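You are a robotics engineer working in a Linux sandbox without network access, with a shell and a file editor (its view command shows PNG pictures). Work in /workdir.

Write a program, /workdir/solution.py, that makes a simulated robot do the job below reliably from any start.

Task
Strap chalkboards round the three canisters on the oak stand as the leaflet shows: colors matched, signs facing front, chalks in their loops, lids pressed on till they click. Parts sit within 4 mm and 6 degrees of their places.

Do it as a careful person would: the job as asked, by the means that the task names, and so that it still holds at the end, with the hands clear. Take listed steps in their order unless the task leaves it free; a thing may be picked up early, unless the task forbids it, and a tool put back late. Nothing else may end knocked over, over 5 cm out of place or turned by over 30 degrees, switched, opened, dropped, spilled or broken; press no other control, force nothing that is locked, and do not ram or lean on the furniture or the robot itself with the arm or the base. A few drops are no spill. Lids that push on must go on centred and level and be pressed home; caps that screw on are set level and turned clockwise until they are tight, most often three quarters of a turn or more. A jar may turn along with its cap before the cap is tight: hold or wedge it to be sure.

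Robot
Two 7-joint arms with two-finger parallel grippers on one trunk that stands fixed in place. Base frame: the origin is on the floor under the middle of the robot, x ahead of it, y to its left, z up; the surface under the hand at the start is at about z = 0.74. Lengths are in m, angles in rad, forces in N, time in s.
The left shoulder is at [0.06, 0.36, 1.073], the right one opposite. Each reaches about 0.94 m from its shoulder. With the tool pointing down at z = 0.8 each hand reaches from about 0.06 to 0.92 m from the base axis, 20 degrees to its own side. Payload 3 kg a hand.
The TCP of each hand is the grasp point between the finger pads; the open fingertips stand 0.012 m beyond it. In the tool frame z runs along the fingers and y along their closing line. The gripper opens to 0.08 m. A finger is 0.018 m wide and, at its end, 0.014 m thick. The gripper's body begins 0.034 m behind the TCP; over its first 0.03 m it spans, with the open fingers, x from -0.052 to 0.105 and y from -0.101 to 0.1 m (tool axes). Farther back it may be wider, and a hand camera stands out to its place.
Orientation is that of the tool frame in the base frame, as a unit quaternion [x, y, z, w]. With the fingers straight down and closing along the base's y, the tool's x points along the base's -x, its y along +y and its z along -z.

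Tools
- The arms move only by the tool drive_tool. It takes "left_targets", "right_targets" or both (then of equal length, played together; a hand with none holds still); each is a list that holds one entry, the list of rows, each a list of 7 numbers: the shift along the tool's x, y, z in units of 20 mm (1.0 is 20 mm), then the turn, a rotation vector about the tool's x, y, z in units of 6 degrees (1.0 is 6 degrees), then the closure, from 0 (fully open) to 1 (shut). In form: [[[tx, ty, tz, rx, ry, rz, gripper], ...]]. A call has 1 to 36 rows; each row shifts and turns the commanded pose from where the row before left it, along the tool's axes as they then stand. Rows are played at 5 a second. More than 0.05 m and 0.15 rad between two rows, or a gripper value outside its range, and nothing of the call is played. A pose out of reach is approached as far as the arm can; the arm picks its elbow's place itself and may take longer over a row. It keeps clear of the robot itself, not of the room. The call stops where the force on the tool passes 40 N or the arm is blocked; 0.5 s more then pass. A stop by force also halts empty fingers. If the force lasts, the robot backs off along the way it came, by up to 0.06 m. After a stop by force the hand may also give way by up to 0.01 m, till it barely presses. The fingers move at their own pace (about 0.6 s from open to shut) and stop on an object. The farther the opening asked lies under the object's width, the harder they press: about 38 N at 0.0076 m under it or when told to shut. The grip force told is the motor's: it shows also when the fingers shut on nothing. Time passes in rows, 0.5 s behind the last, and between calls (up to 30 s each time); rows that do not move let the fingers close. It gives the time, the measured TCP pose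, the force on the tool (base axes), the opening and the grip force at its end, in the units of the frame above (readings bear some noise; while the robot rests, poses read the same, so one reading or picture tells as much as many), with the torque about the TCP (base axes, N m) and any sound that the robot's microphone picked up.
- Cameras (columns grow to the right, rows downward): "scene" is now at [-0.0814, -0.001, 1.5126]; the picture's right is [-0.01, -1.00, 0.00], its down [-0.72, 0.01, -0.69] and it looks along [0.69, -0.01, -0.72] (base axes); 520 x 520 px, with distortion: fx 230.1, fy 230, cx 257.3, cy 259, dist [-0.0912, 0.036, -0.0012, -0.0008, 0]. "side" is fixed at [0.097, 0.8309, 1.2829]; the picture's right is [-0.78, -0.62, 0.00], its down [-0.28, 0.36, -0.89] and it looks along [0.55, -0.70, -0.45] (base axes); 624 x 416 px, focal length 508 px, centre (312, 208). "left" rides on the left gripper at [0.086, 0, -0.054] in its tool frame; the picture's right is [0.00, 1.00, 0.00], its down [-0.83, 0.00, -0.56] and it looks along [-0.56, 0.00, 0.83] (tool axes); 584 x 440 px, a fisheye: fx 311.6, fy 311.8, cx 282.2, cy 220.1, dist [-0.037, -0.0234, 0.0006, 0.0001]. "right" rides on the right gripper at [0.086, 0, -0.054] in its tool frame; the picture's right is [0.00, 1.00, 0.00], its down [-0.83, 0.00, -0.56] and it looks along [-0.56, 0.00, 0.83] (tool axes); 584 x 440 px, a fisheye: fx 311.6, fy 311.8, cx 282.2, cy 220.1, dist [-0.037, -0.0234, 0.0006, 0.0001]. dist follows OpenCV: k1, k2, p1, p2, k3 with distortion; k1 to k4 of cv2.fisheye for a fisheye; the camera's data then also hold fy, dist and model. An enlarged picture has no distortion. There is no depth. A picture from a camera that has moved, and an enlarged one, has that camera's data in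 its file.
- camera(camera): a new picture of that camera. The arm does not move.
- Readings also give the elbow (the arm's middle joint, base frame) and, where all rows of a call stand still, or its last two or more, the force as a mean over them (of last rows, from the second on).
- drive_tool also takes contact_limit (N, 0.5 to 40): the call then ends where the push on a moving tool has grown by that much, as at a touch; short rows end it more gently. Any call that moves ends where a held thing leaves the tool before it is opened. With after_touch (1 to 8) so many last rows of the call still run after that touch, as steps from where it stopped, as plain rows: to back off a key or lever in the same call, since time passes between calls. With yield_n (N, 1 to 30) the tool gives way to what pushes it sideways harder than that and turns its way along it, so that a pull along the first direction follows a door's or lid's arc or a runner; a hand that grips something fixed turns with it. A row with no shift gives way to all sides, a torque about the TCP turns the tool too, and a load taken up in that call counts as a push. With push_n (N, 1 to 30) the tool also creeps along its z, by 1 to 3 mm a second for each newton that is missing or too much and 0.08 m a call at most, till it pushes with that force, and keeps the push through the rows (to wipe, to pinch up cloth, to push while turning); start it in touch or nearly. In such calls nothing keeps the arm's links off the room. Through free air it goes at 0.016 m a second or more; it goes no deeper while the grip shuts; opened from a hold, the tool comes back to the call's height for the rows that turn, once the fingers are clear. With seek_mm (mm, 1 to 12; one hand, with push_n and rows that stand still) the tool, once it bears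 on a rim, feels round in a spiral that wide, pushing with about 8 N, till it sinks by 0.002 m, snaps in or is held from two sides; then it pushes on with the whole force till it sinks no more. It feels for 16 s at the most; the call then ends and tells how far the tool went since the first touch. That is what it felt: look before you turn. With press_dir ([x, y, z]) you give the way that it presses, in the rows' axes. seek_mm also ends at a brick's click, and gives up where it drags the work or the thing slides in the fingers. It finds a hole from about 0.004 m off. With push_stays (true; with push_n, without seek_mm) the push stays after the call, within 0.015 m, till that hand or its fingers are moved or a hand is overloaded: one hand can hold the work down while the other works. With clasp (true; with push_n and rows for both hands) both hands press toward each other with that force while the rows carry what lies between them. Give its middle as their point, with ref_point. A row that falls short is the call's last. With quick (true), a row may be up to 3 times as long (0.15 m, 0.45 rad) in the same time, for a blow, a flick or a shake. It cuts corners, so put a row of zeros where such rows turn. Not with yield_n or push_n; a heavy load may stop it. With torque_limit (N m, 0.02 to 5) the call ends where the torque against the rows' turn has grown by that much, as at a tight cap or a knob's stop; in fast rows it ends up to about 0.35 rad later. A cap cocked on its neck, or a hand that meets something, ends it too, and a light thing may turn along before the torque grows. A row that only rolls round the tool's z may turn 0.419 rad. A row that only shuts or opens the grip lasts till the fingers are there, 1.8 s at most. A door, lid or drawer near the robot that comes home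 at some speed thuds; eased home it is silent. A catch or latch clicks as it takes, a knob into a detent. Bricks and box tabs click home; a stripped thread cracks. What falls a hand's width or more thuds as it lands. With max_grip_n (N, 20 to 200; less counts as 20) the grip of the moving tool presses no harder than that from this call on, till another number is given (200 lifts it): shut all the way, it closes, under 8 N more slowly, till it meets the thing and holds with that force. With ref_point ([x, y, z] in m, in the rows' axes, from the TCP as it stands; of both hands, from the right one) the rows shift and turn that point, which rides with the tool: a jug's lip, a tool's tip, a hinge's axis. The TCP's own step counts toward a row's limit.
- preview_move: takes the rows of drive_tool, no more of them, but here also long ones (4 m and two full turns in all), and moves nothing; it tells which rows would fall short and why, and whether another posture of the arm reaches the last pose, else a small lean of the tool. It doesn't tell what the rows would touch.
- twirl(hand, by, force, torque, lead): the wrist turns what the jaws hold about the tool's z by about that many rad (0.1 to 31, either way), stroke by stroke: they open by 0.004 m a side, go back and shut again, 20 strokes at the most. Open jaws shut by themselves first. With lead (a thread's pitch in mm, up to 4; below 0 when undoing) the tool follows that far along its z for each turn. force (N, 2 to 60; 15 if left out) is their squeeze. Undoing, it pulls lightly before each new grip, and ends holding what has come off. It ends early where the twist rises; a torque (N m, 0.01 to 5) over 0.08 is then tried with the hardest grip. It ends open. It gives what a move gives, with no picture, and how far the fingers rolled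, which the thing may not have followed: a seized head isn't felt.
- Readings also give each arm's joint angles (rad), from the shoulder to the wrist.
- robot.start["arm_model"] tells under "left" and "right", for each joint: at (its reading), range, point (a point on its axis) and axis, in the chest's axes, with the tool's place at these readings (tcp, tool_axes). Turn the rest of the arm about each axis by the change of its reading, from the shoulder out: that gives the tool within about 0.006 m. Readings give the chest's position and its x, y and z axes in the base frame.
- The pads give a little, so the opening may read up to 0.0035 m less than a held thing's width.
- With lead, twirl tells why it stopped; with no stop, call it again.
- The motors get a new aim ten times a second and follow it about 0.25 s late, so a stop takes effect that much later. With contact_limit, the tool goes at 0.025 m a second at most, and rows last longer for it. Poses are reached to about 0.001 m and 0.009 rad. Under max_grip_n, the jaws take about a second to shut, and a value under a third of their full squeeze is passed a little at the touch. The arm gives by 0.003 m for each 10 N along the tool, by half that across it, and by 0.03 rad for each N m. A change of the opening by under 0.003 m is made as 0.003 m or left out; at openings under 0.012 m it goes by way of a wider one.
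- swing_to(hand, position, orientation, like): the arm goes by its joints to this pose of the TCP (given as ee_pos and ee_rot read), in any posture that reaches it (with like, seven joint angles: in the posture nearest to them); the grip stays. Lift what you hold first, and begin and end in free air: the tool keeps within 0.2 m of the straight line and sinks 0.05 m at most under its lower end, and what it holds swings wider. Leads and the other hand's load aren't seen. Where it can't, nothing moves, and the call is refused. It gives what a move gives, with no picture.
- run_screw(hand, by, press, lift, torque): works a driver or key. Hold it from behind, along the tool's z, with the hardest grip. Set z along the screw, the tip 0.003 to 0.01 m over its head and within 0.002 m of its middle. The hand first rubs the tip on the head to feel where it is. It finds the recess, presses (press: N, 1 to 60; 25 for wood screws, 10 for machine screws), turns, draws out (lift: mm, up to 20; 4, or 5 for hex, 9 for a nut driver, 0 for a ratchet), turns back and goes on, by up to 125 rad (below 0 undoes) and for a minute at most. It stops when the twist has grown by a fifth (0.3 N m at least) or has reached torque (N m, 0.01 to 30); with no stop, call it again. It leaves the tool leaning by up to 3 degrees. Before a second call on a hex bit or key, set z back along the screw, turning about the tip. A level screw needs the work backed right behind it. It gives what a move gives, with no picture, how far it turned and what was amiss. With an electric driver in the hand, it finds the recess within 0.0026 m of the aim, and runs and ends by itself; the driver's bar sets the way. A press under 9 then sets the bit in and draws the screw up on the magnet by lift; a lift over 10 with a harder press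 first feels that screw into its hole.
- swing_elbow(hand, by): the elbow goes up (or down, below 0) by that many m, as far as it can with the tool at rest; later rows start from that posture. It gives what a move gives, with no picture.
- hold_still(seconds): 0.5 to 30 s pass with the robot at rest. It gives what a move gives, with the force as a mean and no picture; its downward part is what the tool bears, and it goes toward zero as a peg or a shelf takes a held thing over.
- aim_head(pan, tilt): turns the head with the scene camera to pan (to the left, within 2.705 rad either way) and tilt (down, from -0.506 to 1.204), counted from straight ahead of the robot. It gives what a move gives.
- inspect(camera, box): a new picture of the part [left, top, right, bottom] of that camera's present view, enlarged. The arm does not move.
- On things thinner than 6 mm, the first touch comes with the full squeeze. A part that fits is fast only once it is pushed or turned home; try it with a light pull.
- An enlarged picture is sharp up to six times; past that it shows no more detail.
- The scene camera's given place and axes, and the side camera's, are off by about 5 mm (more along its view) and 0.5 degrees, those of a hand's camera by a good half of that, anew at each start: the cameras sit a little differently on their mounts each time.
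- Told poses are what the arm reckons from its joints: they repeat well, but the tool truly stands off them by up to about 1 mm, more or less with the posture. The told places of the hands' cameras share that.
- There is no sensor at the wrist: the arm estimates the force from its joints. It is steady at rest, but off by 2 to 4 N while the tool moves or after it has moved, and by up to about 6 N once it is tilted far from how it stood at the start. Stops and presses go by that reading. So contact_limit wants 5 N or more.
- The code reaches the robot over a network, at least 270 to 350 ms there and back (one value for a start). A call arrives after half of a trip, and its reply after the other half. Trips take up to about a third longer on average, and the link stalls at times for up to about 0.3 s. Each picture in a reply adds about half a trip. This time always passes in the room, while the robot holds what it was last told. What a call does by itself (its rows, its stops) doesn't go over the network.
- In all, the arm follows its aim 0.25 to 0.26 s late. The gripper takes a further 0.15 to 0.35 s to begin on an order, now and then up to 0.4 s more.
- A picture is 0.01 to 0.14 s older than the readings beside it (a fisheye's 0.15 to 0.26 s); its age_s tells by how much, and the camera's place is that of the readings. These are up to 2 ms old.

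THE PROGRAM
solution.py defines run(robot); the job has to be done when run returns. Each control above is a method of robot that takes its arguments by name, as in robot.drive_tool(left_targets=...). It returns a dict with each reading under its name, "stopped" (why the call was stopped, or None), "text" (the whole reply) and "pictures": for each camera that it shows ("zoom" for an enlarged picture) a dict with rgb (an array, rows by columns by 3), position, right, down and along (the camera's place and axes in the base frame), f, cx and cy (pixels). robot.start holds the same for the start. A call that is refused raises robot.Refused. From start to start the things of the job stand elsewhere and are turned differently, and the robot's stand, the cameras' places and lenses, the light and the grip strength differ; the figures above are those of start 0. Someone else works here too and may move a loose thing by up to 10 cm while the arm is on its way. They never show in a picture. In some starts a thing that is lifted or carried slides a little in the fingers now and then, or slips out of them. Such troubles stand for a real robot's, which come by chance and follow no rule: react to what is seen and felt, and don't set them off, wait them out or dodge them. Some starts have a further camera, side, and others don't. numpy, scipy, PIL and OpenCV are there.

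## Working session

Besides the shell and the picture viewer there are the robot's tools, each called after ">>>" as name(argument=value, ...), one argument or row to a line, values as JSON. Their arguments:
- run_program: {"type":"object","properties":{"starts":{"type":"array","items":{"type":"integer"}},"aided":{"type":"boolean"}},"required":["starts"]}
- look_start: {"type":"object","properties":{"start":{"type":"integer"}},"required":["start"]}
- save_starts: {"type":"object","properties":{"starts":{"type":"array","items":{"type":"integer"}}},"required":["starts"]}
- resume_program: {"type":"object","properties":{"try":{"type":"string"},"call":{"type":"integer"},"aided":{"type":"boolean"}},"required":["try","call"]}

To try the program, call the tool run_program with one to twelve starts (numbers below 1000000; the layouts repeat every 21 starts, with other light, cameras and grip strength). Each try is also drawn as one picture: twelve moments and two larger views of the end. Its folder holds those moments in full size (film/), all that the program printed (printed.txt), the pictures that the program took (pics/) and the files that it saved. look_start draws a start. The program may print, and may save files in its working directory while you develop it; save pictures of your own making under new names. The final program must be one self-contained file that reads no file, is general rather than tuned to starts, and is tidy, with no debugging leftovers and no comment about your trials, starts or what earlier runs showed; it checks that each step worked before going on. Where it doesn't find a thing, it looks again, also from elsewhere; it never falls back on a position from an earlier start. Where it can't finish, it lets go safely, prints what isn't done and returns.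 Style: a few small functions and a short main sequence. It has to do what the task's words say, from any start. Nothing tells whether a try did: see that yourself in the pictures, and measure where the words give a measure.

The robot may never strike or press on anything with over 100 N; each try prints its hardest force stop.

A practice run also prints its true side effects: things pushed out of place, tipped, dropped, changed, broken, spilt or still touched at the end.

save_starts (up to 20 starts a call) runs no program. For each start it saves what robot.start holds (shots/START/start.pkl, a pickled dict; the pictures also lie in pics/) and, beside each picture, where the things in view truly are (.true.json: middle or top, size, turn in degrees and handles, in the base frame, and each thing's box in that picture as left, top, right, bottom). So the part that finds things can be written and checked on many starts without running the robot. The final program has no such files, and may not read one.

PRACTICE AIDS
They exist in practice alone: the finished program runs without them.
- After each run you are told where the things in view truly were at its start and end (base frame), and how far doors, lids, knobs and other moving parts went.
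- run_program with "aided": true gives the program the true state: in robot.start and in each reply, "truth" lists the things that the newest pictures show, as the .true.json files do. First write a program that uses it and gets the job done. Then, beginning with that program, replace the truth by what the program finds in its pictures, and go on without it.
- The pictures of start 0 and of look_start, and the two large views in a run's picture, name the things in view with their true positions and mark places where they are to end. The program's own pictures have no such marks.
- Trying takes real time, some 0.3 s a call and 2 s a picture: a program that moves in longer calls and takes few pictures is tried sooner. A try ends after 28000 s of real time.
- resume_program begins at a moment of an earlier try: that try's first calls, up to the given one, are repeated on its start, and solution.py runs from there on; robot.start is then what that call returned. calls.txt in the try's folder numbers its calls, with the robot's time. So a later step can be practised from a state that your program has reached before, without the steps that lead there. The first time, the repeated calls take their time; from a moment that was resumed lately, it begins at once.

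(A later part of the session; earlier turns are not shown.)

```bash
cd /workdir; cat src/3_arm.py src/4_plan.py
```

```text
# ---------------------------------------------------------------- the robot

class Setback(Exception):
    """A step did not work; the table is looked over again before the next try."""


class Camera:
    def __init__(self, robot, name):
        self.robot, self.name, self.mount = robot, name, np.eye(4)
        self.lens = robot.camera(camera=name)["pictures"][name]
        self.white = palest(self.lens["rgb"])

    def zoom(self, told, point, radius, foreground=()):
        """An enlarged picture of a ball round a point, from the camera's present pose."""
        x, y, z = carry(inverse(told), point)
        off_axis, focal = np.hypot(x, y) + 1e-9, self.lens["f"]
        fisheye, size = self.lens.get("model") == "fisheye", np.array(self.lens["rgb"].shape[1::-1])
        spread, depth = (np.arctan2(off_axis, z), np.hypot(off_axis, z)) if fisheye else (off_axis / z, z)
        half = min(focal * np.arctan2(radius, depth), 0.45 * size.min())
        middle = np.clip([self.lens["cx"], self.lens["cy"]] + focal * spread * np.array([x, y]) / off_axis, half, size - half)
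        reply = self.robot.inspect(camera=self.name, box=[int(edge) for edge in (*(middle - half), *(middle + half))])
        return View(reply["pictures"]["zoom"], self, foreground)


class Arm:
    MAX_STRETCH, MAX_TWIST = 714, 152

    def __init__(self, robot, side):
        self.robot, self.side, self.sign = robot, side, 1 if side == "left" else -1
        self.shoulder = np.multiply(robot.start["chest position"], 1000) + [60, 360 * self.sign, 0]
        self.home = shift(300, 700 * self.sign, self.shoulder[2] + 25) @ DOWN
        self.read(robot.start)
        self.aim, self.opening, self.clicked = self.tcp, self.gap, False
        self.camera = Camera(robot, side)
        self.eye = inverse(self.tcp) @ camera_pose(self.camera.lens)

    def read(self, reply):
        self.tcp = shift(*np.multiply(reply[self.side + "_ee_pos"], 1000))
        self.tcp[:3, :3] = Rotation.from_quat(reply[self.side + "_ee_rot"]).as_matrix()
        self.gap = 1000 * reply[self.side + "_finger_gap"]

    def look(self, point, radius):
        return self.camera.zoom(self.tcp @ self.eye, point, radius, [(PALM + finger_solids(self.gap), self.tcp)])

    def twist(self, pose):
        """How far the wrist is turned from the middle of its range, and the hand's yaw counted on from there."""
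        middle = bearing(pose[:3, 3] - self.shoulder) - 45 * self.sign
        twist = (bearing(pose[:3, 1]) - 90 - middle + 180) % 360 - 180
        return twist, middle + twist

    def effort(self, pose):
        """A cost that grows toward the arm's limits and is infinite beyond them."""
        wrist = pose[:3, 3] - 207 * pose[:3, 2] - self.shoulder
        along = wrist @ pose[:3, 2]
        stretch, twist = np.hypot(along, np.sqrt(wrist @ wrist - along ** 2) - 88), abs(self.twist(pose)[0])
        if stretch > self.MAX_STRETCH or twist > self.MAX_TWIST:
            return np.inf
        return (max(stretch - 650, 0) / 38) ** 3 + 0.6 * (twist / self.MAX_TWIST) ** 2

    def line(self, start, end, step):
        """Poses along a straight line, with the wrist turning the way that its range allows."""
        yaw0, yaw1 = self.twist(start)[1], self.twist(end)[1]
        lean, way = turn(z=-yaw0) @ start, end[:3, 3] - start[:3, 3]
        tilt = to_step(inverse(lean) @ turn(z=-yaw1) @ end)[3:]
        count = int(max(np.linalg.norm(way) / step, (abs(yaw1 - yaw0) + np.linalg.norm(tilt)) / 8)) + 1
        for share in np.arange(1, count + 1) / count:
            pose = turn(z=yaw0 + share * (yaw1 - yaw0)) @ lean @ turn(*share * tilt)
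            pose[:3, 3] = start[:3, 3] + share * way
            yield pose

    def move(self, *goals, step=45, **options):
        """Drives through the goals; gives the reason if it was stopped."""
        poses = [pose for start, end in zip((self.aim, *goals), goals) for pose in self.line(start, end, step)]
        for first in range(0, len(poses), 36):
            path = [self.aim, *poses[first:first + 36]]
            rows = [[*map(float, to_step(inverse(a) @ b) / ([20] * 3 + [6] * 3)), float(np.clip(1 - self.opening / 80, 0, 1))]
                    for a, b in zip(path, path[1:])]
            reply = self.robot.drive_tool(**{self.side + "_targets": [rows]}, **options)
            self.read(reply)
            self.clicked |= bool(re.search("heard.*(snap|click)", reply["text"]))
            miss = to_step(inverse(path[-1]) @ self.tcp)
            lost = reply["stopped"] or np.abs(miss).max() > 3
            self.aim = self.tcp if lost else path[-1] @ from_step(0.3 * miss)
            if reply["stopped"]:
                return reply["stopped"]
        return None

    def go(self, *goals, step=45, within=3.0):
        """Moves through free air and makes sure of arriving."""
        for _ in range(4):
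            stopped = self.move(*goals, step=step)
            if stopped:
                raise Setback(f"the {self.side} arm was stopped: {stopped}")
            goals = goals[-1:]
            miss = np.abs(to_step(inverse(goals[0]) @ self.tcp))
            if miss.max() < within:
                return
        if miss.max() > 3:
            raise Setback(f"the {self.side} arm fell short")

    def swing(self, goal):
        """Moves through free air by the joints, so as to arrive with the elbow up; in straight moves it wanders."""
        azimuth, wrist = -self.sign * bearing(goal[:3, 3] - self.shoulder), self.sign * self.twist(goal)[0] - 45
        try:
            self.read(self.robot.swing_to(hand=self.side, position=list(goal[:3, 3] / 1000),
                                          orientation=list(Rotation.from_matrix(goal[:3, :3]).as_quat()),
                                          like=list(np.radians([azimuth, 0, 0, 125, 0, 50, wrist]))))
            self.aim = self.tcp
        except self.robot.Refused:
            self.go(goal)

    def grip(self, opening):
        self.opening = opening
        self.move(*[self.aim] * 5)


# ---------------------------------------------------------------- planning

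Plan = namedtuple("Plan", "cost arm grasp start goal")
JAW_ROOM = 12


def lattice(solids, spacing):
    grids = [np.meshgrid(*(np.linspace(a, b, int((b - a) / spacing) + 2) for a, b in zip(s.low, s.high))) for s in solids]
    return np.concatenate([np.stack(grid, -1).reshape(-1, 3) for grid in grids])


PALM_POINTS = lattice(PALM + FITTINGS, 13)


def depths(points, scene, margin):
    """For each thing nearby, grown by the margin, how far the points would have to rise to be above it."""
    for solids, pose in scene:
        grown = [s._replace(high=s.high + [0, 0, margin]) if s.hole else s._replace(low=s.low - margin, high=s.high + margin)
                 for s in solids]
        size = np.linalg.norm(np.abs([corner for s in grown for corner in s[:2]]).max(0))
        above = carry(inverse(pose), points[np.linalg.norm(points[:, :2] - pose[:2, 3], axis=1) < size] + [0, 0, 300])
        if len(above):
            yield 300 - cast(grown, above, np.tile(-pose[2, :3], (len(above), 1)))[0].min()


def covered(points, scene, margin):
    return any(depth > 0 for depth in depths(points, scene, margin))


def hand_fits(cell, part, pose, grasp, others):
    """Whether the open hand can come straight down on the part at this pose, and shut."""
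    palm, opened, shutting = (carry(pose @ grasp.pose, points) for points in (
        PALM_POINTS, lattice(finger_solids(grasp.width + JAW_ROOM), 4), lattice(finger_solids(grasp.width, JAW_ROOM), 4)))
    own = [(part.solids, pose)]
    return palm[:, 2].min() > cell.level + 6 and not (
        covered(palm, others + own, 4.5) or covered(shutting, others, 0.5) or covered(opened, own, 0))


def leaflet_cost(cell, tcp):
    """The leaflet leans back behind the stand; the less the hand reaches over there, the better."""
    x, y, z = (carry(tcp, PALM_POINTS) - cell.stand.pose[:3, 3]).T
    return np.max((x - 85 - 0.35 * z) * (np.abs(y) < 400), initial=0) / 15


def easiest_hold(cell, arm, part, pose, grasp):
    """The cost of holding the part so at this pose, and that pose, spun as suits the arm if the part is round."""
    others = cell.scene(part)
    spun = [pose @ turn(z=spin) for spin in (range(0, 360, 15) if part.round else [0])]
    options = [(max(arm.effort(p @ grasp.pose), arm.effort(p @ shift(*part.kind.hover) @ grasp.pose)), p) for p in spun]
    options = [(cost + leaflet_cost(cell, p @ grasp.pose) + view_cost(arm, part, p, grasp, others), p)
               for cost, p in options if cost < np.inf]
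    for cost, p in sorted(options, key=lambda option: option[0]):
        if hand_fits(cell, part, p, grasp, others):
            return cost, p
    return np.inf, pose


def view_cost(arm, part, pose, grasp, scene):
    """A chalk's loop is small, and the hand's camera must see it past the lids."""
    if part.kind is not CHALK:
        return 0
    mouth = carry(pose, np.array([0, 0, 24.0]))
    eye = (shift(z=35) @ pose @ grasp.pose @ arm.eye)[:3, 3]
    return 5 * hidden(mouth + np.array([[8, 0, 0], [-8, 0, 0], [0, 8, 0], [0, -8, 0]]), eye, scene).mean()


def plan_move(cell, part, start, goal):
    """The easiest way for one arm to take the part from start to goal; its cost is infinite if there is none.
    A way that has failed before costs more."""
    best = Plan(np.inf, None, None, start, goal)
    for grasp, arm in product(sorted(part.kind.grasps, key=lambda g: g.cost), cell.arms):
        cost = grasp.cost + 2 * sum(plan.arm is arm and plan.grasp is grasp for plan in part.failures)
        if cost < best.cost:
            setting, end = easiest_hold(cell, arm, part, goal, grasp)
            if cost + setting < best.cost:
                taking, begin = easiest_hold(cell, arm, part, start, grasp)
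                best = min(best, Plan(cost + setting + taking, arm, grasp, begin, end), key=lambda plan: plan.cost)
    return best


def plan_turn(cell, stand):
    """The easiest way to turn the stand on its spot until it faces the robot, more or less."""
    body, others, plans = lattice(stand.solids, 12), cell.scene(stand), [Plan(np.inf, None, None, None, None)]
    for aside in range(-25, 26, 5):
        goal = shift(*stand.pose[:3, 3]) @ turn(z=aside - 90)
        if not covered(carry(goal, body), others, 5):
            plan = plan_move(cell, stand, stand.pose, goal)
            plans.append(plan._replace(cost=plan.cost + abs(aside) / 40))
    return min(plans, key=lambda plan: plan.cost)


def free_spots(cell, part):
    """Places on the bare table, clear of everything else, those nearest to the farther shoulder first."""
    x, y = cell.stand.pose[:2, 3]
    spots = np.array(list(product(np.arange(x - 400, x + 30, 20), np.arange(y - 600, y + 600, 20), [cell.level])))
    disc = lattice([box((-66, 66), (-66, 66), (0, 0))], 10)
    disc, others, given = disc[np.linalg.norm(disc, axis=1) < 68], cell.scene(part), []
    far = np.max([np.linalg.norm(spots - arm.shoulder, axis=1) for arm in cell.arms], 0)
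    for spot in spots[far.argsort()]:
        if all(np.linalg.norm(spot - other) > 45 for other in given):
            if cell.bare(spot + disc) and not covered(spot + disc, others, 5):
                given.append(spot)
                yield spot


def stops(cell, part, goal):
    """Where a part can be set down to be taken anew: on the table or in the empty place of one like it."""
    spots = () if part.kind.support else free_spots(cell, part)
    on_table = ((shift(*(spot - goal[:3, 3])) @ goal, None) for spot in spots)
    yield from islice(on_table, 3)
    yield from ((twin.host.pose @ twin.seat, twin.host) for twin in cell.twins(part) if twin is not part)
    yield from islice(on_table, 8)


def plan_part(cell, part, goal):
    """The next move for a part: straight to its goal or, if that is much harder, to a stop on the way.
    Gives the plan and what the part is set on, which is None for the table."""
    best, host = plan_move(cell, part, part.pose, goal), part.host
    cost = best.cost
    for index, (stop, base) in enumerate(stops(cell, part, goal) if cost > 7 else ()):
        if index > 4 and cost < np.inf:
            break
        onward = plan_move(cell, part, stop, goal).cost + 4
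        if onward < cost:
            first = plan_move(cell, part, part.pose, stop)
            if first.cost + onward < cost:
                best, host, cost = first, base, first.cost + onward
    return best, host
```

```bash
cd /workdir; cat src/5_find.py src/6_job.py
```

```text
# ---------------------------------------------------------------- knowing where things are

CONFIRMED = 0.5
RESTING = (6, 6, 0.7, 0.4, 0.4, 6)


class Cell:
    """The robot and what it knows of the table."""

    def __init__(self, robot):
        self.arms = [Arm(robot, "left"), Arm(robot, "right")]
        robot.aim_head(pan=0.0, tilt=0.75)
        self.head, self.views, self.level = Camera(robot, "scene"), [], 740.0
        self.parts = canister_set()
        self.stand = self.parts[0]

    def scene(self, skip=None):
        """The solids on the table, with the rack and the chalk holder but without the part to skip."""
        things = [(p.solids, p.pose) for p in self.parts if p is not skip]
        things += [(p.kind.support, p.pose if p.taken_from is None else p.taken_from) for p in self.parts]
        return [(solids, pose) for solids, pose in things if solids and pose is not None]

    def twins(self, part):
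        """The parts just like this one that are not yet in place, itself included."""
        return [p for p in self.parts if p.kind is part.kind and p.colour == part.colour and not p.placed]

    def bare(self, points):
        """Whether the head camera saw the bare table top at all these points."""
        return np.max([view.read(view.colours, PALE, view.project(points)) for view in self.views], 0).min() > 0.5

    def route(self, start, goal, height, girth=105):
        """Up to the height, across and down; the way across keeps all within girth of the tool off the leaflet."""
        ends = [shift(z=max(height - pose[2, 3], 0)) @ pose for pose in (start, goal)]
        limit = (700 if self.stand.pose is None else self.stand.pose[0, 3]) + 85 - girth if distance(*ends) > 60 else np.inf
        return [ends[0], *(shift(x=min(limit - pose[0, 3], 0)) @ pose for pose in ends), ends[1], goal]

    def travel(self, arm, goal):
        way = self.route(arm.aim, goal, self.level + 235)
        if distance(arm.tcp, arm.home) < 10:
            arm.swing(way[2])
            way = way[3:]
        arm.go(*way)

    def bring(self, arm, goal, part, hold):
        """Carries a part gently, and no higher than the things on its way demand."""
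        body = np.concatenate([PALM_POINTS, lattice(finger_solids(arm.gap), 12), carry(hold, lattice(part.solids, 12))])
        girth, others = np.linalg.norm(body[:, :2], axis=1).max(), self.scene(part)
        corners = self.route(arm.aim, goal, 0, girth)
        poses = [pose for start, end in zip(corners, corners[1:]) for pose in arm.line(start, end, 20)]
        height = max((pose[2, 3] + depth for pose in poses for depth in depths(carry(pose, body), others, 14)), default=0)
        arm.go(*self.route(arm.aim, goal, height, girth), step=28)

    def park(self):
        for arm in self.arms:
            if distance(arm.tcp, arm.home) > 10:
                arm.go(*self.route(arm.aim, arm.home, self.level + 235)[:2])
                arm.swing(arm.home)


def sightings(cell, part, views):
    return [(part, view, cell.scene(part) + view.foreground) for view in views]


def refine(cell, part, views, slack=RESTING, frame=None, by_colour=False):
    """Corrects a part's pose if the pictures confirm it near there; gives the confirmed share of its edges, else 0."""
    before = part.pose
    reach = int(np.clip(5 / views[0].pixel_size(before[:3, 3]), 6, 16))
    share = fit(sightings(cell, part, views), before if frame is None else frame, slack, reach=reach, by_colour=by_colour)
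    if share < CONFIRMED:
        part.pose = before
    return share * (share >= CONFIRMED)


def grid(low, high, spacing, level):
    return np.stack(np.meshgrid(*(np.arange(a, b, spacing) for a, b in zip(low, high)), level), -1).reshape(-1, 3)


def unclaimed(cell, part, pose):
    """Whether no other part of the same kind is known to be there."""
    return all(np.linalg.norm(carry(pose - p.pose, part.middle)) > 28 for p in cell.parts
               if p is not part and p.kind is part.kind and p.pose is not None)


def find(cell, part, views, low=(300, -900), high=(1100, 750), slack=RESTING):
    """Searches the pictures for a part that stands upright; its pose becomes None if it isn't there."""
    kind, guesses = part.kind, []
    spots, attitudes = grid(low, high, kind.grain, cell.level + kind.height), [turn(z=angle) for angle in kind.turns]
    for view in views:
        likely = spots[coloured(view, [part.colour], kind.size, spots + [0, 0, kind.core])]
        guesses += search(part, view, likely, attitudes, kind.grain, kind.support)
    others = [(p.solids, p.pose) for p in cell.parts if p is not part and p.pose is not None]
    guesses = [(score, pose) for score, pose in guesses
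               if unclaimed(cell, part, pose) and not covered(np.array([[*pose[:2, 3], cell.level]]), others, -4)]
    best, best_pose = 0, None
    for score, part.pose in sorted(guesses, key=lambda guess: -guess[0])[:6]:
        share = refine(cell, part, views, slack, by_colour=True)
        if share and share + score / 2 > best:
            best, best_pose = share + score / 2, part.pose
    part.pose = best_pose
    return best > 0


def tumbles(part):
    """Attitudes all round, each with the part's middle over the origin and its lowest point level with that."""
    outline = np.concatenate([points for solid in part.solids for points, _ in contours(solid, np.ones(3), 4)])
    axis, spins = (turn(x=90), range(0, 90, 15)) if part.kind is BOARD else (np.eye(4), [0] if part.round else range(0, 360, 24))
    for tilt in np.linspace(0, 180, 13 if part.round else 9):
        for heading, spin in product(np.linspace(0, 360, int(np.sin(np.radians(tilt)) * (24 if part.round else 16)) + 1, endpoint=False), spins):
            attitude = turn(z=heading) @ turn(y=tilt) @ turn(z=spin - heading) @ axis
            yield shift(*-carry(attitude, part.middle)[:2], -carry(attitude, outline)[:, 2].min()) @ attitude


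def find_fallen(cell, part, views, point, level):
    """Searches two close pictures for a part that lies near a point in any attitude. Of the poses that they confirm,
    the one that explains the most edges is taken."""
    paints = list({solid.colour for solid in part.solids} - {PALE})
    spots, attitudes = grid(point[:2] - 125, point[:2] + 125, 5, level), list(tumbles(part))
    best, best_pose = 0, None
    for view in views:
        likely = spots[coloured(view, paints, part.radius, spots + [0, 0, 15])]
        for _, part.pose in search(part, view, likely, attitudes, 5):
            for seen in ([view], views, views):
                share = fit(sightings(cell, part, seen), shift(*carry(part.pose, part.middle)), (8, 8, 12, 10, 10, 10), reach=16)
            colours = np.concatenate([predict_edges(*sighting).colours for sighting in sightings(cell, part, views)])
            merit = share ** 3 * np.sum(colours[:, 0] != colours[:, 1])
            if share > CONFIRMED and merit > best and unclaimed(cell, part, part.pose):
                best, best_pose = merit, part.pose
    part.pose = best_pose
    return best > 0


def photograph_table(cell):
    cell.park()
    told = camera_pose(cell.head.lens)
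    cell.views = [cell.head.zoom(told, np.array([700, y, cell.level]), 340) for y in (380, -70, -520)]


def survey(cell):
    """Looks the table over with the head camera: checks each loose part, and searches for those that are gone."""
    photograph_table(cell)
    loose, stand_was = [p for p in cell.parts if p is cell.stand or not p.placed], cell.stand.pose
    for part in loose:
        if part.pose is not None and not refine(cell, part, cell.views, by_colour=True):
            part.pose = None
    for part in sorted(loose, key=lambda p: p is cell.stand):
        if part.pose is None:
            find(cell, part, cell.views)
    if stand_was is not None:
        if cell.stand.pose is None or np.abs(to_step(inverse(stand_was) @ cell.stand.pose)).max() < 2:
            cell.stand.pose = stand_was


def look_from(cell, arm, point, rotation, away, radius, aside=0):
    """Points the hand's camera at a point from a distance, or a little past it, and takes a picture."""
    pose = rotation.copy()
    pose[:3, 3] = point - carry(pose @ arm.eye, np.array([aside, 0, away])) + pose[:3, 3]
    if distance(arm.tcp, pose) > 250:
        cell.travel(arm, pose)
    else:
        arm.go(pose)
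    return arm.look(point, radius)


def sweep(cell, part):
    """Searches for a part with the hands' cameras, which see behind what hides it from the head."""
    for arm in cell.arms:
        for x, y in product((560, 780), (40, 360)):
            point = np.array([x, y * arm.sign, cell.level])
            view = look_from(cell, arm, point, turn(z=bearing(point - arm.shoulder)) @ DOWN, 360, 400)
            if find(cell, part, [view]):
                return
        cell.park()
    raise Setback(f"the {part.name} was not found")


def calibrate_hand(cell, arm, attempt):
    """Finds how the hand's camera sits on its mount by looking at one part from several sides; gives that part."""
    marks = [p for p in cell.parts if p.kind in (CANISTER, STRAP) and p.pose is not None]
    if not marks:
        raise Setback("there is nothing to calibrate on")
    marks.sort(key=lambda p: np.linalg.norm(p.pose[:3, 3] - arm.shoulder - [480, 0, 0]))
    mark = marks[attempt % min(len(marks), 2)]
    arm.opening, views = 80, []
    for yaw, roll, lean, away, aside in ((-30, 0, -14, 230, 0), (-80, 0, 24, 210, 0), (-10, 0, 15, 200, 110), (-10, 0, 15, 200, -110),
                                         (0, 22, 8, 220, 0), (30, -22, 8, 220, 0), (90, 0, 24, 170, 0)):
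        point = carry(mark.pose, mark.middle)
        facing = turn(z=bearing(point - arm.shoulder) - arm.sign * (yaw + 20))
        views.append(look_from(cell, arm, point, facing @ DOWN @ turn(roll, lean), away, 70, aside))
        if len(views) == 1 and not find(cell, mark, views, point[:2] - 40, point[:2] + 40, (8, 8, 8, 0.6, 0.6, 6)):
            raise Setback(f"the {mark.name} was not where it had been seen")
    for reach in (24, 6):
        share = fit(sightings(cell, mark, views), mark.pose, (20, 20, 20, 0.3, 0.3, 10), (3, 3, 4, 0.4, 0.4, 0.4), reach)
    if share < 0.6:
        raise Setback(f"the {arm.side} camera's pictures do not agree")
    return mark


def calibrate(cell, attempt):
    """Sets the three cameras and the table's height right against the arms' own readings."""
    for camera in (cell.head, *(arm.camera for arm in cell.arms)):
        camera.mount = np.eye(4)
    survey(cell)
    marks = []
    for arm in cell.arms:
        marks.append(calibrate_hand(cell, arm, attempt))
        cell.park()
    cell.level = np.mean([mark.pose[2, 3] for mark in marks])
    for part in cell.parts:
        if part not in marks:
            part.pose = None
    seen = [sighting for mark in marks for sighting in sightings(cell, mark, cell.views)]
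    for reach in (18, 6):
        share = fit(seen, np.eye(4), (0,) * 6, (5, 5, 8, 0.5, 0.5, 0.5), reach)
    if share < CONFIRMED:
        raise Setback("the head camera does not agree with the hands' cameras")
    return True


# ---------------------------------------------------------------- moving parts

def holding(arm, grasp):
    return grasp.width - min(4, grasp.width - 1.2) < arm.gap < grasp.width + 3


def look_at(arm, part, pose=None):
    pose = part.pose if pose is None else pose
    return arm.look(carry(pose, part.middle), min(part.radius + 12, 130))


def feel_toward(arm, goal, within):
    """Moves slowly to a pose and makes sure of arriving; tells whether the way was free."""
    for _ in range(4):
        if arm.move(goal, step=5, contact_limit=7):
            return False
        if np.abs(to_step(inverse(goal) @ arm.tcp)).max() < within:
            break
    return True


def pick(cell, part, plan):
    """Measures the part from close by and takes it; gives its pose in the hand."""
    arm, grasp, views = plan.arm, plan.grasp, []
    part.pose, arm.opening = plan.start, grasp.width + JAW_ROOM
    if part.kind is BOARD:
        views.append(look_from(cell, arm, part.pose[:3, 3], part.pose @ turn(z=90) @ DOWN @ turn(y=-10), 170, 60))
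        arm.go(shift(z=60) @ part.pose @ grasp.pose)
    else:
        cell.travel(arm, shift(z=60) @ part.pose @ grasp.pose)
    views.append(look_at(arm, part))
    leaning = (4, 4, 0.7, 1.5, 1.5, 6) if part.kind.support else RESTING
    if not refine(cell, part, views, leaning):
        raise Setback(f"the {part.name} is not where it was seen")
    tcp = part.pose @ grasp.pose
    arm.go(shift(z=26) @ tcp, within=0.8)
    if not feel_toward(arm, tcp, 1.5) and distance(arm.tcp, tcp) > 3:
        raise Setback(f"the fingers met something above the {part.name}")
    x, _, z, _, pivot, _ = to_step(inverse(arm.tcp) @ tcp)
    arm.grip(0)
    if not holding(arm, grasp):
        raise Setback(f"the fingers did not get the {part.name}")
    part.inserted = False
    if part.taken_from is None:
        part.taken_from = part.pose
    return from_step([x, 0, z, 0, pivot, 0]) @ inverse(grasp.pose)


def measure_in_hand(cell, arm, part, hold):
    """The part's pose in the hand. It may have slid down or pivoted between the fingers, which is believed only if
    the picture fits that clearly better."""
    view, best, best_hold = look_at(arm, part, arm.tcp @ hold), 0, hold
    guesses = [(0, 0, 0, (0.6, 0.8, 0.6, 0.7, 1.2, 0.6)), *((slide, 0, 0.06, (0.6, 0.8, 3, 0.7, 1.2, 0.6)) for slide in (2, 6, 10)),
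               *((slide, pivot, 0.2, (3, 0.8, 3, 0.7, 6, 0.6)) for slide, pivot in product((0, 5, 10), (0, 8, -8, 16, -16, 26, -26)))]
    for slide, pivot, doubt, slack in guesses:
        if best < 0.85 - doubt:
            part.pose = shift(z=-slide) @ arm.tcp @ turn(y=pivot) @ hold
            share = refine(cell, part, [view], slack, arm.tcp)
            if share - doubt > best:
                best, best_hold = share - doubt, inverse(arm.tcp) @ part.pose
    return best_hold


def lower(arm, tcp, entry):
    """Slides the held part down into its place; tells whether it got all the way."""
    if feel_toward(arm, shift(z=entry + 4) @ tcp, 0.45):
        arm.move(shift(z=-1.5) @ tcp, step=2, contact_limit=6)
    return arm.tcp[2, 3] < tcp[2, 3] + 3


def press(arm):
    """Presses a lid down, harder and harder, until it clicks."""
    for force in (21, 27, 33, 40):
        if not arm.clicked:
            arm.move(shift(z=-40) @ arm.aim, step=1.2, contact_limit=force)
    return arm.clicked


def measure_host(cell, arm, host, goal):
    view = arm.look(goal[:3, 3], 130) if host is cell.stand else look_at(arm, host)
    return refine(cell, host, [view], (4, 4, 1, 0.6, 0.6, 3))


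def square_up(arm, strap):
    """Turns a strap that has come to face aside back to the front, by the part that is held in it."""
    angle = bearing(strap.error()[:2, 0])
    if abs(angle) > 2:
        back = strap.pose @ turn(z=-angle) @ inverse(strap.pose)
        if feel_toward(arm, back @ arm.aim, 0.8):
            strap.pose = back @ strap.pose


def place(cell, part, plan, host, hold):
    """Measures the held part and its host from one standpoint and sets the one on the other, or on the table.
    If it catches, it is tried again, and then a little to each side. Tells whether it went in."""
    arm, goal, kind = plan.arm, plan.goal, part.kind
    entry, seat = kind.entry * bool(host or kind.support), inverse(host.pose) @ goal if host else None
    for attempt, nudge in enumerate(((0, 0), (0, 0), (1.6, 0), (-1.6, 0), (0, 1), (0, -1))):
        hover = goal @ shift(*kind.hover) @ inverse(hold)
        if attempt:
            arm.go(shift(z=max(hover[2, 3] - arm.aim[2, 3], 0)) @ arm.aim, hover, step=8)
        else:
            cell.bring(arm, hover, part, hold)
        if not holding(arm, plan.grasp):
            raise Setback(f"the {part.name} slipped out of the fingers")
        hold = measure_in_hand(cell, arm, part, hold)
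        if host:
            if not measure_host(cell, arm, host, goal):
                return False
            goal = host.pose @ seat
        arm.clicked, tcp = False, goal @ inverse(hold)
        tcp[:2, 3] += tcp[:2, :2] @ nudge
        if lower(arm, tcp, entry) and (kind is not LID or not host or press(arm)):
            if host and host.kind is STRAP:
                square_up(arm, host)
            part.pose = shift(z=-kind.drop) @ host.pose @ seat if host else goal
            return True
    return False


def let_go(arm, grasp):
    arm.grip(grasp.width + JAW_ROOM)
    arm.go(shift(z=5) @ arm.aim, shift(z=55) @ arm.aim, step=15)


def accept(part):
    """Counts a part as placed if it was put into its place and has just been seen there."""
    if part.inserted and part.pose is not None:
        if part.round:
            part.pose = part.pose @ turn(z=-bearing(part.error()[:2, 0]))
        offset = np.linalg.norm(carry(part.error(), part.middle) - part.middle)
        tilt, yaw = np.degrees(np.arccos(min(part.error()[2, 2], 1))), abs(bearing(part.error()[:2, 0]))
        part.mark(offset < 3.5 and tilt < 5 and yaw < 4)
    return part.placed


def lift_and_place(cell, part, plan, host, hold):
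    """Tells whether the part is down at its goal; a setback is passed on only when the hand is empty."""
    try:
        plan.arm.go(shift(z=5) @ plan.arm.aim, shift(z=45) @ plan.arm.aim, step=12)
        return place(cell, part, plan, host, hold)
    except Setback as setback:
        if not holding(plan.arm, plan.grasp):
            raise
        print("Setback:", setback)
        return False


def move_part(cell, part, plan, host):
    """Takes a part and sets it down as planned; if that fails, it is put back."""
    try:
        hold = pick(cell, part, plan)
        back = plan._replace(goal=part.pose)
        if not lift_and_place(cell, part, plan, host, hold):
            lift_and_place(cell, part, back, None, hold)
            raise Setback(f"the {part.name} would not go into its place")
    except Setback:
        part.failures.append(plan)
        raise
    finally:
        let_go(plan.arm, plan.grasp)
    part.inserted = bool(host) and host is part.host
    if host:
        seat = inverse(host.pose) @ part.pose
        measure_host(cell, plan.arm, host, part.pose)
        part.pose = host.pose @ seat
    if refine(cell, part, [look_at(plan.arm, part)], (2, 2, 1.5, 2, 2, 3)):
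        accept(part)


def choose_twin(cell, part, goal):
    """Of several parts that are alike, the one that is easiest to bring to the goal becomes this part."""
    twins = [twin for twin in cell.twins(part) if twin.pose is not None]
    other = min(twins, key=lambda twin: plan_move(cell, twin, twin.pose, goal).cost) if len(twins) > 1 else twins[0]
    part.pose, part.taken_from, other.pose, other.taken_from = other.pose, other.taken_from, part.pose, part.taken_from


def advance(cell, part):
    """Looks the table over and makes the next move that brings the part to its place; tells whether it is there."""
    survey(cell)
    if accept(part):
        return True
    if all(twin.pose is None for twin in cell.twins(part)):
        sweep(cell, part)
    if part is cell.stand:
        part.placed = part.pose[0, 1] > 0.7
        if part.placed:
            return True
        plan, host = plan_turn(cell, part), None
    else:
        goal = shift(z=part.kind.drop) @ part.host.pose @ part.seat
        choose_twin(cell, part, goal)
        plan, host = plan_part(cell, part, goal)
    if plan.arm is None:
        raise Setback(f"no hand can take the {part.name} to its place")
    move_part(cell, part, plan, host)
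    return part.placed


def persist(robot, action, tries):
    """Repeats an action until it tells of success."""
    for attempt in range(tries):
        try:
            if action(attempt):
                return True
        except (Setback, robot.Refused) as setback:
            print("Setback:", setback)
    return False


def run(robot):
    cell = Cell(robot)
    if persist(robot, lambda attempt: calibrate(cell, attempt), 6):
        for part in cell.parts:
            if part.host is None or part.host.placed:
                persist(robot, lambda _: advance(cell, part), 8)
    persist(robot, lambda _: cell.park() or True, 3)
    left = [part.name for part in cell.parts if not part.placed]
    print("Not done: " + ", ".join(left) if left else "The set is complete.")
```

```bash
cd /workdir; cat dev/debug.py dev/drop.py dev/build.sh dev/show.py dev/headtest.py dev/plantest.py dev/falltest.py dev/drops.py dev/sum.py dev/ev.sh dev/sub.py
```

```text
# ======== development only: logging
import time as _time, pickle as _pickle, traceback as _tb, os as _os, builtins as _bi
np.set_printoptions(precision=2, suppress=True, linewidth=200)
_LOG = open("log.txt", "w"); _S = {"t": 0, "n": 0, "k": 0, "truth": {}, "cpu": 0}
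def _say(*a):
    _bi.print(f"[{_S['n']:3d} {_S['t']:6.1f}]", *a, file=_LOG); _LOG.flush()
def print(*a):
    if a and a[0] == "Setback:": _say("TRUTH", [(t["name"][:14], t.get("centre"), t.get("foot_top_z")) for t in (_S["truth"] or [])] if isinstance(_S["truth"], list) else _S["truth"])
    _say("PRINT", *a); _bi.print(f"[{_S['n']} {_S['t']:.0f}]", *a)
class _Robot:
    def __init__(s, r): s._r = r; s.start = r.start; s.Refused = r.Refused
    def __getattr__(s, name):
        def call(**kw):
            try: r = getattr(s._r, name)(**kw)
            except s.Refused as e: _say("PRINT REFUSED", name, e); raise
            _S["n"] += 1; _S["t"] = r.get("t", _S["t"])
            if r.get("truth"): _S["truth"] = r["truth"]
            if name == "drive_tool":
                h = "left" if "left_targets" in kw else "right"
                extra = [l for l in r["text"].split("\n") if l and not l.startswith(("left", "right", "chest", "head", "t:", "stop"))]
                _say("   drive", h[0], len(kw[h + "_targets"][0]), np.array(r[h + "_ee_pos"]) * 1e3, "F", np.array(r[h + "_contact_force"]), "gap %.1f" % (r[h + "_finger_gap"] * 1e3), np.array(r[h + "_joint angles"]).round(1) if len(kw[h + "_targets"][0]) > 9 and "contact_limit" not in kw else "",
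                     {k: v for k, v in kw.items() if "targets" not in k} or "", "STOP " + str(r["stopped"])[11:75] if r["stopped"] else "", extra or "")
            if name == "swing_to": _say("   SWING", kw["hand"], np.array(r[kw["hand"] + "_ee_pos"]) * 1e3, np.array(r[kw["hand"] + "_joint angles"]).round(1), np.array(kw["like"]).round(1), r["stopped"] or "")
            return r
        return call
_vinit = View.__init__
def _view_init(s, picture, camera, foreground=()):
    _vinit(s, picture, camera, foreground); s.rgb = picture["rgb"]; s.n = _S["n"]
    s.raw = {k: v for k, v in picture.items()}
    _os.makedirs("v", exist_ok=True); cv2.imwrite(f"v/{s.n}.png", s.rgb[..., ::-1])
View.__init__ = _view_init
_fit = fit
def fit(sg, frame, slack, mount_slack=(0,) * 6, reach=8, **kw):
    p0 = sg[0][0].pose; m0 = sg[0][1].camera.mount
    share = _fit(sg, frame, slack, mount_slack, reach, **kw)
    p, v = sg[0][:2]; head = v.camera.name == "scene"; _S["k"] += 1
    rec = dict(k=_S["k"], kind=p.kind.name, colour=p.colour, name=p.name, before=p0, after=p.pose, frame=frame, slack=slack, reach=reach, share=share, mount=m0, cam=v.camera.name, white=v.camera.white,
               views=[(x[1].n, {k: a for k, a in x[1].raw.items() if k != "rgb"}, [([tuple(s) for s in so], po) for so, po in x[2]]) for x in sg])
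    if not head or share < 0.6 and _S.get("tracking"):
        with open("fits.pkl", "ab") as f: _pickle.dump(rec, f)
        _say(f" fit#{_S['k']}", p.name, v.camera.name, [x[1].n for x in sg], "share %.2f" % share, "moved", to_step(inverse(frame) @ p.pose @ inverse(p0) @ frame), "at", to_step(p.pose))
    if any(mount_slack): _say(" mount", v.camera.name, to_step(v.camera.mount), "share %.2f" % share)
    return share
def _wrap(name, after=None):
    f = globals()[name]
    def g(*a, **kw):
        t = _time.process_time(); r = f(*a, **kw)
        _say(name.upper(), *[x.name for x in a if isinstance(x, Part)], *(after(r, *a) if after else ()), "cpu %.1f" % (_time.process_time() - t)); return r
    globals()[name] = g
_wrap("survey", lambda r, c: [" ".join("%s:%s" % (p.name[:2] + p.name[-6:-1].split("(")[-1][:1], "None" if p.pose is None else "%.0f,%.0f,%.0f" % tuple(to_step(p.pose)[[0, 1, 5]])) for p in c.parts if not p.placed or p is c.stand)])
_wrap("find", lambda r, c, p, *a: [r, None if p.pose is None else to_step(p.pose)])
_wrap("plan_part", lambda r, c, p, g: ["cost %.1f" % r[0].cost, r[0].arm and r[0].arm.side, r[0].grasp and (r[0].grasp.width, round(np.degrees(np.arcsin(r[0].grasp.pose[2, 0])))), "on", r[1] and r[1].name, "goal", to_step(r[0].goal)])
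_wrap("plan_turn", lambda r, c, p: ["cost %.1f" % r.cost, r.arm and r.arm.side, r.arm and to_step(r.goal)])
_wrap("lower", lambda r, arm, tcp, e: [r, "off", to_step(shift(*arm.tcp[:3, 3]) @ inverse(shift(*tcp[:3, 3])))[:3]])
_wrap("measure_in_hand", lambda r, c, arm, p, h: ["change", to_step(r @ inverse(h))])
_accept = accept
def accept(p):
    r = _accept(p)
    if p.inserted and p.pose is not None: _say("MISFIT", p.name, "%.2f" % np.linalg.norm(carry(p.error(), p.middle) - p.middle), r, to_step(p.error()))
    return r
_persist = persist
def persist(robot, action, tries): return _persist(robot, action, min(tries, globals().get("_TRIES", 99)))
_run = run
def run(robot):
    _R = _Robot(robot)
    try: _run(_R)
    except Exception: print(_tb.format_exc())
    _say("FINAL", [(t["name"], t["centre"], t["yaw"], t.get("tilt")) for t in _R.camera(camera="scene").get("truth", [])])
    _say("END cpu", _time.process_time())

# ---- development only: artificial drops, with a record of how the part lies afterwards
import random as _random
_TRIES = 5
_CHANCE = globals().get("_CHANCE", {"chalkboard": 1, "chalk": 1, "lid": 0.5, "strap": 0.35, "canister": 0.35})
_D = {"arm": None, "done": set(), "fell": None, "skip": set()}
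_getattr = _Robot.__getattr__
def _patched(s, name):
    call = _getattr(s, name)
    if name != "drive_tool" or not _D["arm"]: return call
    def drop(**kw):
        key = _D["arm"].side + "_targets"; rows = kw[key][0]; _D["arm"], k = None, min(_D["rng"].randint(2, 9), len(rows) - 2)
        rows = rows[:k + 3]
        for r in rows[k:]: r[6] = max(0, 1 - (_D["gap"] + 14) / 80)
        r = call(**{key: [rows]}); r["stopped"] = "the held thing left the tool (made)"; return r
    return drop
_Robot.__getattr__ = _patched
_bring = Cell.bring
def _bring_drop(cell, arm, goal, part, hold):
    _D.setdefault("rng", _random.Random(int(cell.stand.pose[0, 3] * 1e4)))
    if part.name not in _D["done"] and _D["rng"].random() < _CHANCE.get(part.kind.name, 0):
        _D.update(arm=arm, gap=arm.gap, fell=(part, arm))
    _D["done"].add(part.name)
    try: _bring(cell, arm, goal, part, hold)
    finally:
        if _D["fell"]: arm.grip(0)
Cell.bring = _bring_drop
def _state(cell):
    return dict(level=cell.level, cams=[(c.mount, c.white) for c in (cell.head, *(a.camera for a in cell.arms))],
                parts={p.name: (p.local, p.taken_from, p.inserted, p.placed) for p in cell.parts + _D.get("gone", [])})
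_move_part = move_part
def move_part(cell, part, plan, host):
    try: _move_part(cell, part, plan, host)
    finally:
        if _D["fell"]:
            arm, where, _D["fell"] = plan.arm, plan.arm.tcp[:3, 3].copy(), None
            near = lambda T: sorted([t for t in T if t["name"].endswith(part.kind.name)], key=lambda t: np.linalg.norm(np.array(t["centre"][:2]) * 1e3 - where[:2]))
            mine = lambda T: [t for t in near(T) if (part.kind.colour is not None or COLOUR_NAMES[part.colour] in t["name"]) and not any(
                p is not part and p.kind is part.kind and p.pose is not None and np.linalg.norm(carry(p.pose, p.middle) - np.array(t["centre"]) * 1e3) < 12 for p in cell.parts)]
            T = mine(arm.robot.camera(camera=arm.side).get("truth", [])); n0 = _S["n"]
            photograph_table(cell); T = T or mine(arm.robot.camera(camera="scene").get("truth", []))
            t = T[0] if T else None
            _say("DROPPED", part.name, where, t and {k: t.get(k) for k in ("centre", "yaw", "tilt", "foot_top_z")}, "stand", to_step(cell.stand.pose)[[0, 1, 5]])
            if t is None or (t.get("tilt") or 0) > 3 or part.kind.support or t["foot_top_z"][0] > 0.743:
                rec = dict(name=part.name, truth=t, where=where, call=n0, state=_state(cell), head=[v.raw for v in cell.views], hand=[], side=arm.side)
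                if _RECORD:
                    _D["skip"].add(part.name)
                    point = np.array(t["centre"]) * 1e3 if t else np.r_[where[:2], cell.level]
                    for yaw, lean in ((-40, 20), (40, 20)):
                        try: v = look_from(cell, arm, point + [0, 0, 0], turn(z=bearing(point - arm.shoulder) + yaw - 20 * arm.sign) @ DOWN @ turn(y=lean), 260, 90); rec["hand"].append((v.raw, arm.tcp, arm.gap))
                        except Setback: pass
                with open(f"drop_{n0}.pkl", "wb") as f: _pickle.dump(rec, f)
_RECORD = globals().get("_RECORD", True)
_scene = Cell.scene
Cell.scene = lambda cell, skip=None: _scene(cell, skip) + [(p.kind.support, p.taken_from) for p in _D.get("gone", []) if p.kind.support]
_advance = advance
def advance(cell, part):
    if part.name in _D["skip"]:
        part.pose = None; part.solids_ = part.solids; cell.parts = [p for p in cell.parts if p is not part] + []; _D.setdefault("gone", []).append(part)
        return True
    return _advance(cell, part)
#!/bin/sh
# build.sh            -> final program;  build.sh debug [extra.py] -> with logging
cd /workdir; cat src/[1-9]_*.py > solution.py
[ "$1" = debug ] && cat dev/debug.py $2 >> solution.py
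python3 -m pyflakes solution.py 2>/dev/null; python3 -c "import solution" && wc -l solution.py
# show.py RUNDIR [-c cols] [-s size] [-k] [-r] fitnumbers...  overlays of logged fits -> /tmp/a.png ; -r refit with present code, -k colour classes too, -n no overlay
exec(open('/workdir/dev/off.py').read())
KINDS={k.name:k for k in (STAND,CANISTER,STRAP,BOARD,LID,CHALK)}
def records(run):
    out={}
    with open(run+'/fits.pkl','rb') as f:
        while True:
            try: r=pickle.load(f); out[r['k']]=r
            except EOFError: return out
def rebuild(run,r,pose='after'):
    kind=KINDS[r['kind']]; c=r['colour'] if kind.colour is None else GREEN
    p=Part(kind,c); p.pose=r[pose]; cam=Cam(); cam.mount=r['mount']; cam.name=r['cam']; cam.white=r.get('white',cam.white); sg=[]
    for n,raw,scene in r['views']:
        rgb=cv2.imread(f'{run}/v/{n}.png')[...,::-1].copy()
        v=View(dict(raw,rgb=rgb),cam); v.rgb=rgb; v.n=n
        sg.append((p,v,[([Solid(*s) for s in so],po) for so,po in scene]))
    return p,sg
if __name__=='__main__':
    import argparse
    a=argparse.ArgumentParser(); a.add_argument('run'); a.add_argument('ks',nargs='+',type=int); a.add_argument('-c',type=int,default=3); a.add_argument('-s',type=int,default=520)
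    for f in 'krnb': a.add_argument('-'+f,action='store_true')
    a=a.parse_args(); R=records(a.run); ims=[]
    for k in a.ks:
        r=R[k]; p,sg=rebuild(a.run,r,'before' if a.r or a.b else 'after')
        if a.r: print(k,r['name'],'%.2f -> %.2f'%(r['share'],fit(sg,r['frame'],r['slack'],reach=r['reach'])),to_step(p.pose))
        for _,v,sc in sg:
            im=v.rgb.copy() if a.n else overlay(v,[p],sc,k=2); cv2.putText(im,f"{k} {r['share']:.2f}",(8,40),0,1.3,(255,255,0),2); ims.append(im)
            if a.k: ims.append(classes(v))
    sheet(ims,min(a.c,len(ims)),a.s)
exec(open('/workdir/dev/heads.py').read())
from layouts import truth
for run in sys.argv[1:]:
    cam,T=heads(run); s=int(run.split('start')[1])%21
    if s==20 or len(T)<2: continue
    TT=truth(s)
    for k in (0,1):
        if k==0: m=cam.mount; cam.mount=np.eye(4)
        else: cam.mount=m
        c=offline(cam,T[k]); globals()['photograph_table']=lambda c:None; t=time.time(); survey(c); o=[]
        for p in c.parts:
            ts=[t for t in TT if t['name'].endswith(p.kind.name) and (p.kind.colour is not None or COLOUR_NAMES[p.colour] in t['name'])]
            if p.pose is None: o.append(p.name+' None'); continue
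            if not ts: continue
            ctr=carry(p.pose,p.middle); t_=min(ts,key=lambda t:np.hypot(*(ctr[:2]-np.array(t['centre'][:2])*1e3)))
            d=np.hypot(*(ctr[:2]-np.array(t_['centre'][:2])*1e3)); a=0 if p.round else (bearing(p.pose[:2,0])-t_['yaw']+180)%360-180
            if d>(7 if k else 22) or abs(a)>8: o.append('%s %.0f/%.0f'%(p.name,d,a))
        print(run[-11:],k,'%.0fs'%(time.time()-t),o,flush=True)
import sys,time,glob; sys.path.insert(0,'/workdir/dev')
exec(''.join(open(f).read() for f in sorted(glob.glob('/workdir/src/[1-4]*.py'))))
from layouts import truth
def fake_arm(side):
    a=Arm.__new__(Arm); a.side=side; a.sign=1 if side=='left' else -1; a.shoulder=np.array([60,360*a.sign,1073.]); a.eye=shift(86,0,-54); return a
class C:
    def twins(s,p): return [q for q in s.parts if q.kind is p.kind and q.colour==p.colour and not q.placed]
    def bare(s,P): return P[:,0].min()>s.front and abs(P[:,1]-s.mid).max()<580
    def scene(s,*skip): return [(p.solids,p.pose) for p in s.parts if p not in skip and p.pose is not None]+s.fixtures
def true_pose(t,kind):
    P=shift(t['centre'][0]*1e3,t['centre'][1]*1e3,740+kind.height)@turn(z=t['yaw'])
    return P@shift(-8.5,4.5) if kind is STRAP else P@shift(0,-3) if kind is BOARD else P
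def cell(s):
    c=C(); c.parts=canister_set(); c.stand=c.parts[0]; c.level=740; c.arms=[fake_arm('left'),fake_arm('right')]; c.fixtures=[]
    T=truth(s)
    for p in c.parts:
        k=p.kind; ts=[t for t in T if t['name'].endswith(k.name) and (k.colour is not None or COLOUR_NAMES[p.colour] in t['name'])]
        if not ts: continue
        T.remove(ts[0]); p.pose=true_pose(ts[0],k)
        if k.support: c.fixtures.append((k.support,p.pose))
    c.front=min(p.pose[0,3] for p in c.parts if p.pose is not None)-65; c.mid=c.stand.pose[1,3]-30
    return c
if __name__=='__main__':
  for s in map(int,sys.argv[1:]):
    c=cell(s); out=[]; t=time.time()
    if c.stand.pose[1,0]>0: c.stand.pose=c.stand.pose@turn(z=180)
    for p in c.parts[1:]:
        goal=shift(z=p.kind.drop)@p.host.pose@p.seat
        if p.pose is None: out.append('?'); p.pose=goal; continue
        twins=[q for q in c.parts if q.kind is p.kind and q.colour==p.colour and not q.placed and q.pose is not None]
        q=min(twins,key=lambda q:plan_move(c,q,q.pose,goal).cost) if len(twins)>1 else p; q.pose,p.pose=p.pose,q.pose
        o=''
        for k in range(3):
            pl,direct=plan_part(c,p,goal)
            o+=('%s%+03d%s/%.1f'%(pl.arm.side[0],round(np.degrees(np.arcsin(pl.grasp.pose[2,0]))),{16.8:'L',3.3:'W'}.get(pl.grasp.width,''),pl.cost)) if pl.arm else 'NONE'
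            if direct is p.host: break
            p.pose=pl.goal; o+='>' if direct is None else '>>'
        out.append(o)
        p.pose=p.host.pose@p.seat; p.mark(True)
    print('%2d'%s,' | '.join(' '.join(out[i:i+3]) for i in range(0,15,3)),round(time.time()-t))
exec(open('/workdir/dev/drops.py').read())
F=all_drops(); out={}
rng=np.random.default_rng(1)
for i in map(int,sys.argv[1:]):
    c,p,h,r=load_drop(F[i]); ctr=np.array(r['truth']['centre'])*1e3; t=time.time()
    if p.kind.support and p.taken_from is None: p.taken_from=p.pose
    s=find_fallen(c,p,h,ctr+rng.normal(0,20,3),c.level+5)
    s=s and fit(sightings(c,p,h),p.pose,(0,)*6)
    print(i,p.name,'%.2f'%s,None if p.pose is None else (carry(p.pose,p.middle)-ctr).round(1),None if p.pose is None else round(np.degrees(np.arccos(p.pose[2,2]))),r['truth']['tilt'],'%.0fs'%(time.time()-t),flush=True)
    pickle.dump(p.pose,open(f'/tmp/fall_{i}.pkl','wb'))
exec(open('/workdir/dev/heads.py').read())
def mkview(raw,cam,fg=()):
    v=View(raw,cam,fg); v.rgb=raw['rgb']; return v
def load_drop(f):
    r=pickle.load(open(f,'rb')); s=r['state']; cams=[]
    for (m,w),n in zip(s['cams'],('scene','left','right')):
        c=Cam(); c.mount,c.white,c.name=m,w,n; cams.append(c)
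    c=offline(cams[0],[]); c.level=s['level']; c.views=[mkview(v,cams[0]) for v in r['head']]
    for a,k in zip(c.arms,cams[1:]): a.camera=k
    for p in c.parts: p.local,p.taken_from,p.inserted,p.placed=s['parts'][p.name]
    part=[p for p in c.parts if p.name==r['name']][0]
    hand=[mkview(raw,cams[1 if r['side']=='left' else 2],[(PALM+finger_solids(gap),tcp)]) for raw,tcp,gap in r['hand']]
    return c,part,hand,r
def all_drops(run='015'):
    o=[]
    for f in sorted(glob.glob(f'/workdir/runs/{run}_start*/drop_*.pkl')):
        r=pickle.load(open(f,'rb')); t=r['truth']
        if t and len(r['hand'])==2 and not(t['tilt']<3 and t['centre'][2] in(.776,.8)) and t['centre'][2]>.7: o.append((r['name'].split()[0],f))
    return [f for _,f in sorted(o)]
# sum.py RUNS... : per run one line of anything unusual, and the final true errors in the stand's frame
import sys,re,ast,numpy as np
for run in sys.argv[1:]:
    o=[]; cur=''; worst=0; fin=''
    for l in open(run+'/log.txt'):
        n=l[1:l.index(' ',4 if l[1]==' ' else 1)].strip() if l[0]=='[' else ''; l=l[l.find(']')+1:].strip()
        if l.startswith('PLAN'):
            m=re.match(r'PLAN_PART (\w+) ?\(?(\w?)',l); cur=f'{m[1][:6]}-{m[2]}'
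        elif l.startswith('MISFIT'):
            if 'False' in l: o.append(f'{n} {cur} MISFIT '+re.sub(' +',' ',l.split('False')[1]))
            else: worst=max(worst,float(l.split()[3]))
        elif l.startswith('LOWER False'): o.append(f'{n} {cur} CATCH%.0f'%float(re.findall(r'[-\d.]+',l.split('off')[1])[2]))
        elif l.startswith('MEAS'):
            v=np.array(re.search(r'\[(.*)\]',l)[1].split(),float)
            if abs(v[[0,2]]).max()>3 or abs(v[3:]).max()>4: o.append(f'{n} {cur} SLID'+str(v[[0,2,4]].round().tolist()).replace(' ','').replace('.0',''))
        elif l.startswith('PRINT') and 'complete' not in l: o.append(f'{n} {cur} !!'+('SLIP' if 'left the tool' in l else l[6:].replace('Setback: the ','')[:70]))
        elif 'STOP' in l and 'passed its limit' in l or 'blocked' in l: o.append(f'{n} {cur} FORCE')
        elif l.startswith('FINAL') and len(l)>10:
            T=ast.literal_eval(l[6:]); st=[t for t in T if 'stand' in t[0]][0]; a=np.radians(st[2]); R=np.array([[np.cos(a),np.sin(a)],[-np.sin(a),np.cos(a)]])
            nominal={'canister':(0,-4,795),'strap':(8.5,-8.4,811),'chalkboard':(0,-56.3,820),'lid':(0,-4,851),'chalk':(52.6,-4,836)}; e={}
            for name,c,yaw,tilt in T:
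                k=name.split()[-1]
                if k in nominal:
                    p=R@(np.subtract(c[:2],st[1][:2])*1e3)-nominal[k][:2]; xs=[{'green':-116,'pink':0,'blue':116}[name.split()[0]]] if name.split()[0] in('green','pink','blue') else (-116,0,116)
                    d=min(np.linalg.norm([p[0]-x,p[1],c[2]*1e3-nominal[k][2]]) for x in xs); an=abs((yaw-st[2]+180)%360-180) if k in('strap','chalkboard') else 0
                    e[k]=np.maximum(e.get(k,0),[d,an,tilt or 0])
            fin=f'{len(T)} seen; '+' '.join('%s %.1f/%d/%d'%(k[:2]+k[-1],*v) for k,v in e.items())
    print(run.split('/')[-1],'worst %.1f'%worst,fin); 
    if o: print('    ',' | '.join(o))
#!/bin/sh
# ev.sh RUNDIR [from to] : condensed log
f=${2:-0}; t=${3:-99999}
awk -v f=$f -v t=$t '{s=$0; sub(/^\[ */,"",s); n=s+0} n>=f && n<=t' $1/log.txt | grep -v "FIND\|scene \[" | sed "s/   */ /g; s/\[ /[/g; s/ cpu.*//; s/{'contact_limit': \([0-9]*\)}/CL\1/" | cut -c1-${W:-200}
def sub(f,a,b,n=1):
    f='/workdir/'+f; s=open(f).read(); assert s.count(a)>=1,(f,a); open(f,'w').write(s.replace(a,b) if n==0 else s.replace(a,b,n))
def between(f,a,b,new):
    f='/workdir/'+f; s=open(f).read(); i=s.index(a); j=s.index(b,i) if b else len(s); open(f,'w').write(s[:i]+new+s[j:])
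```

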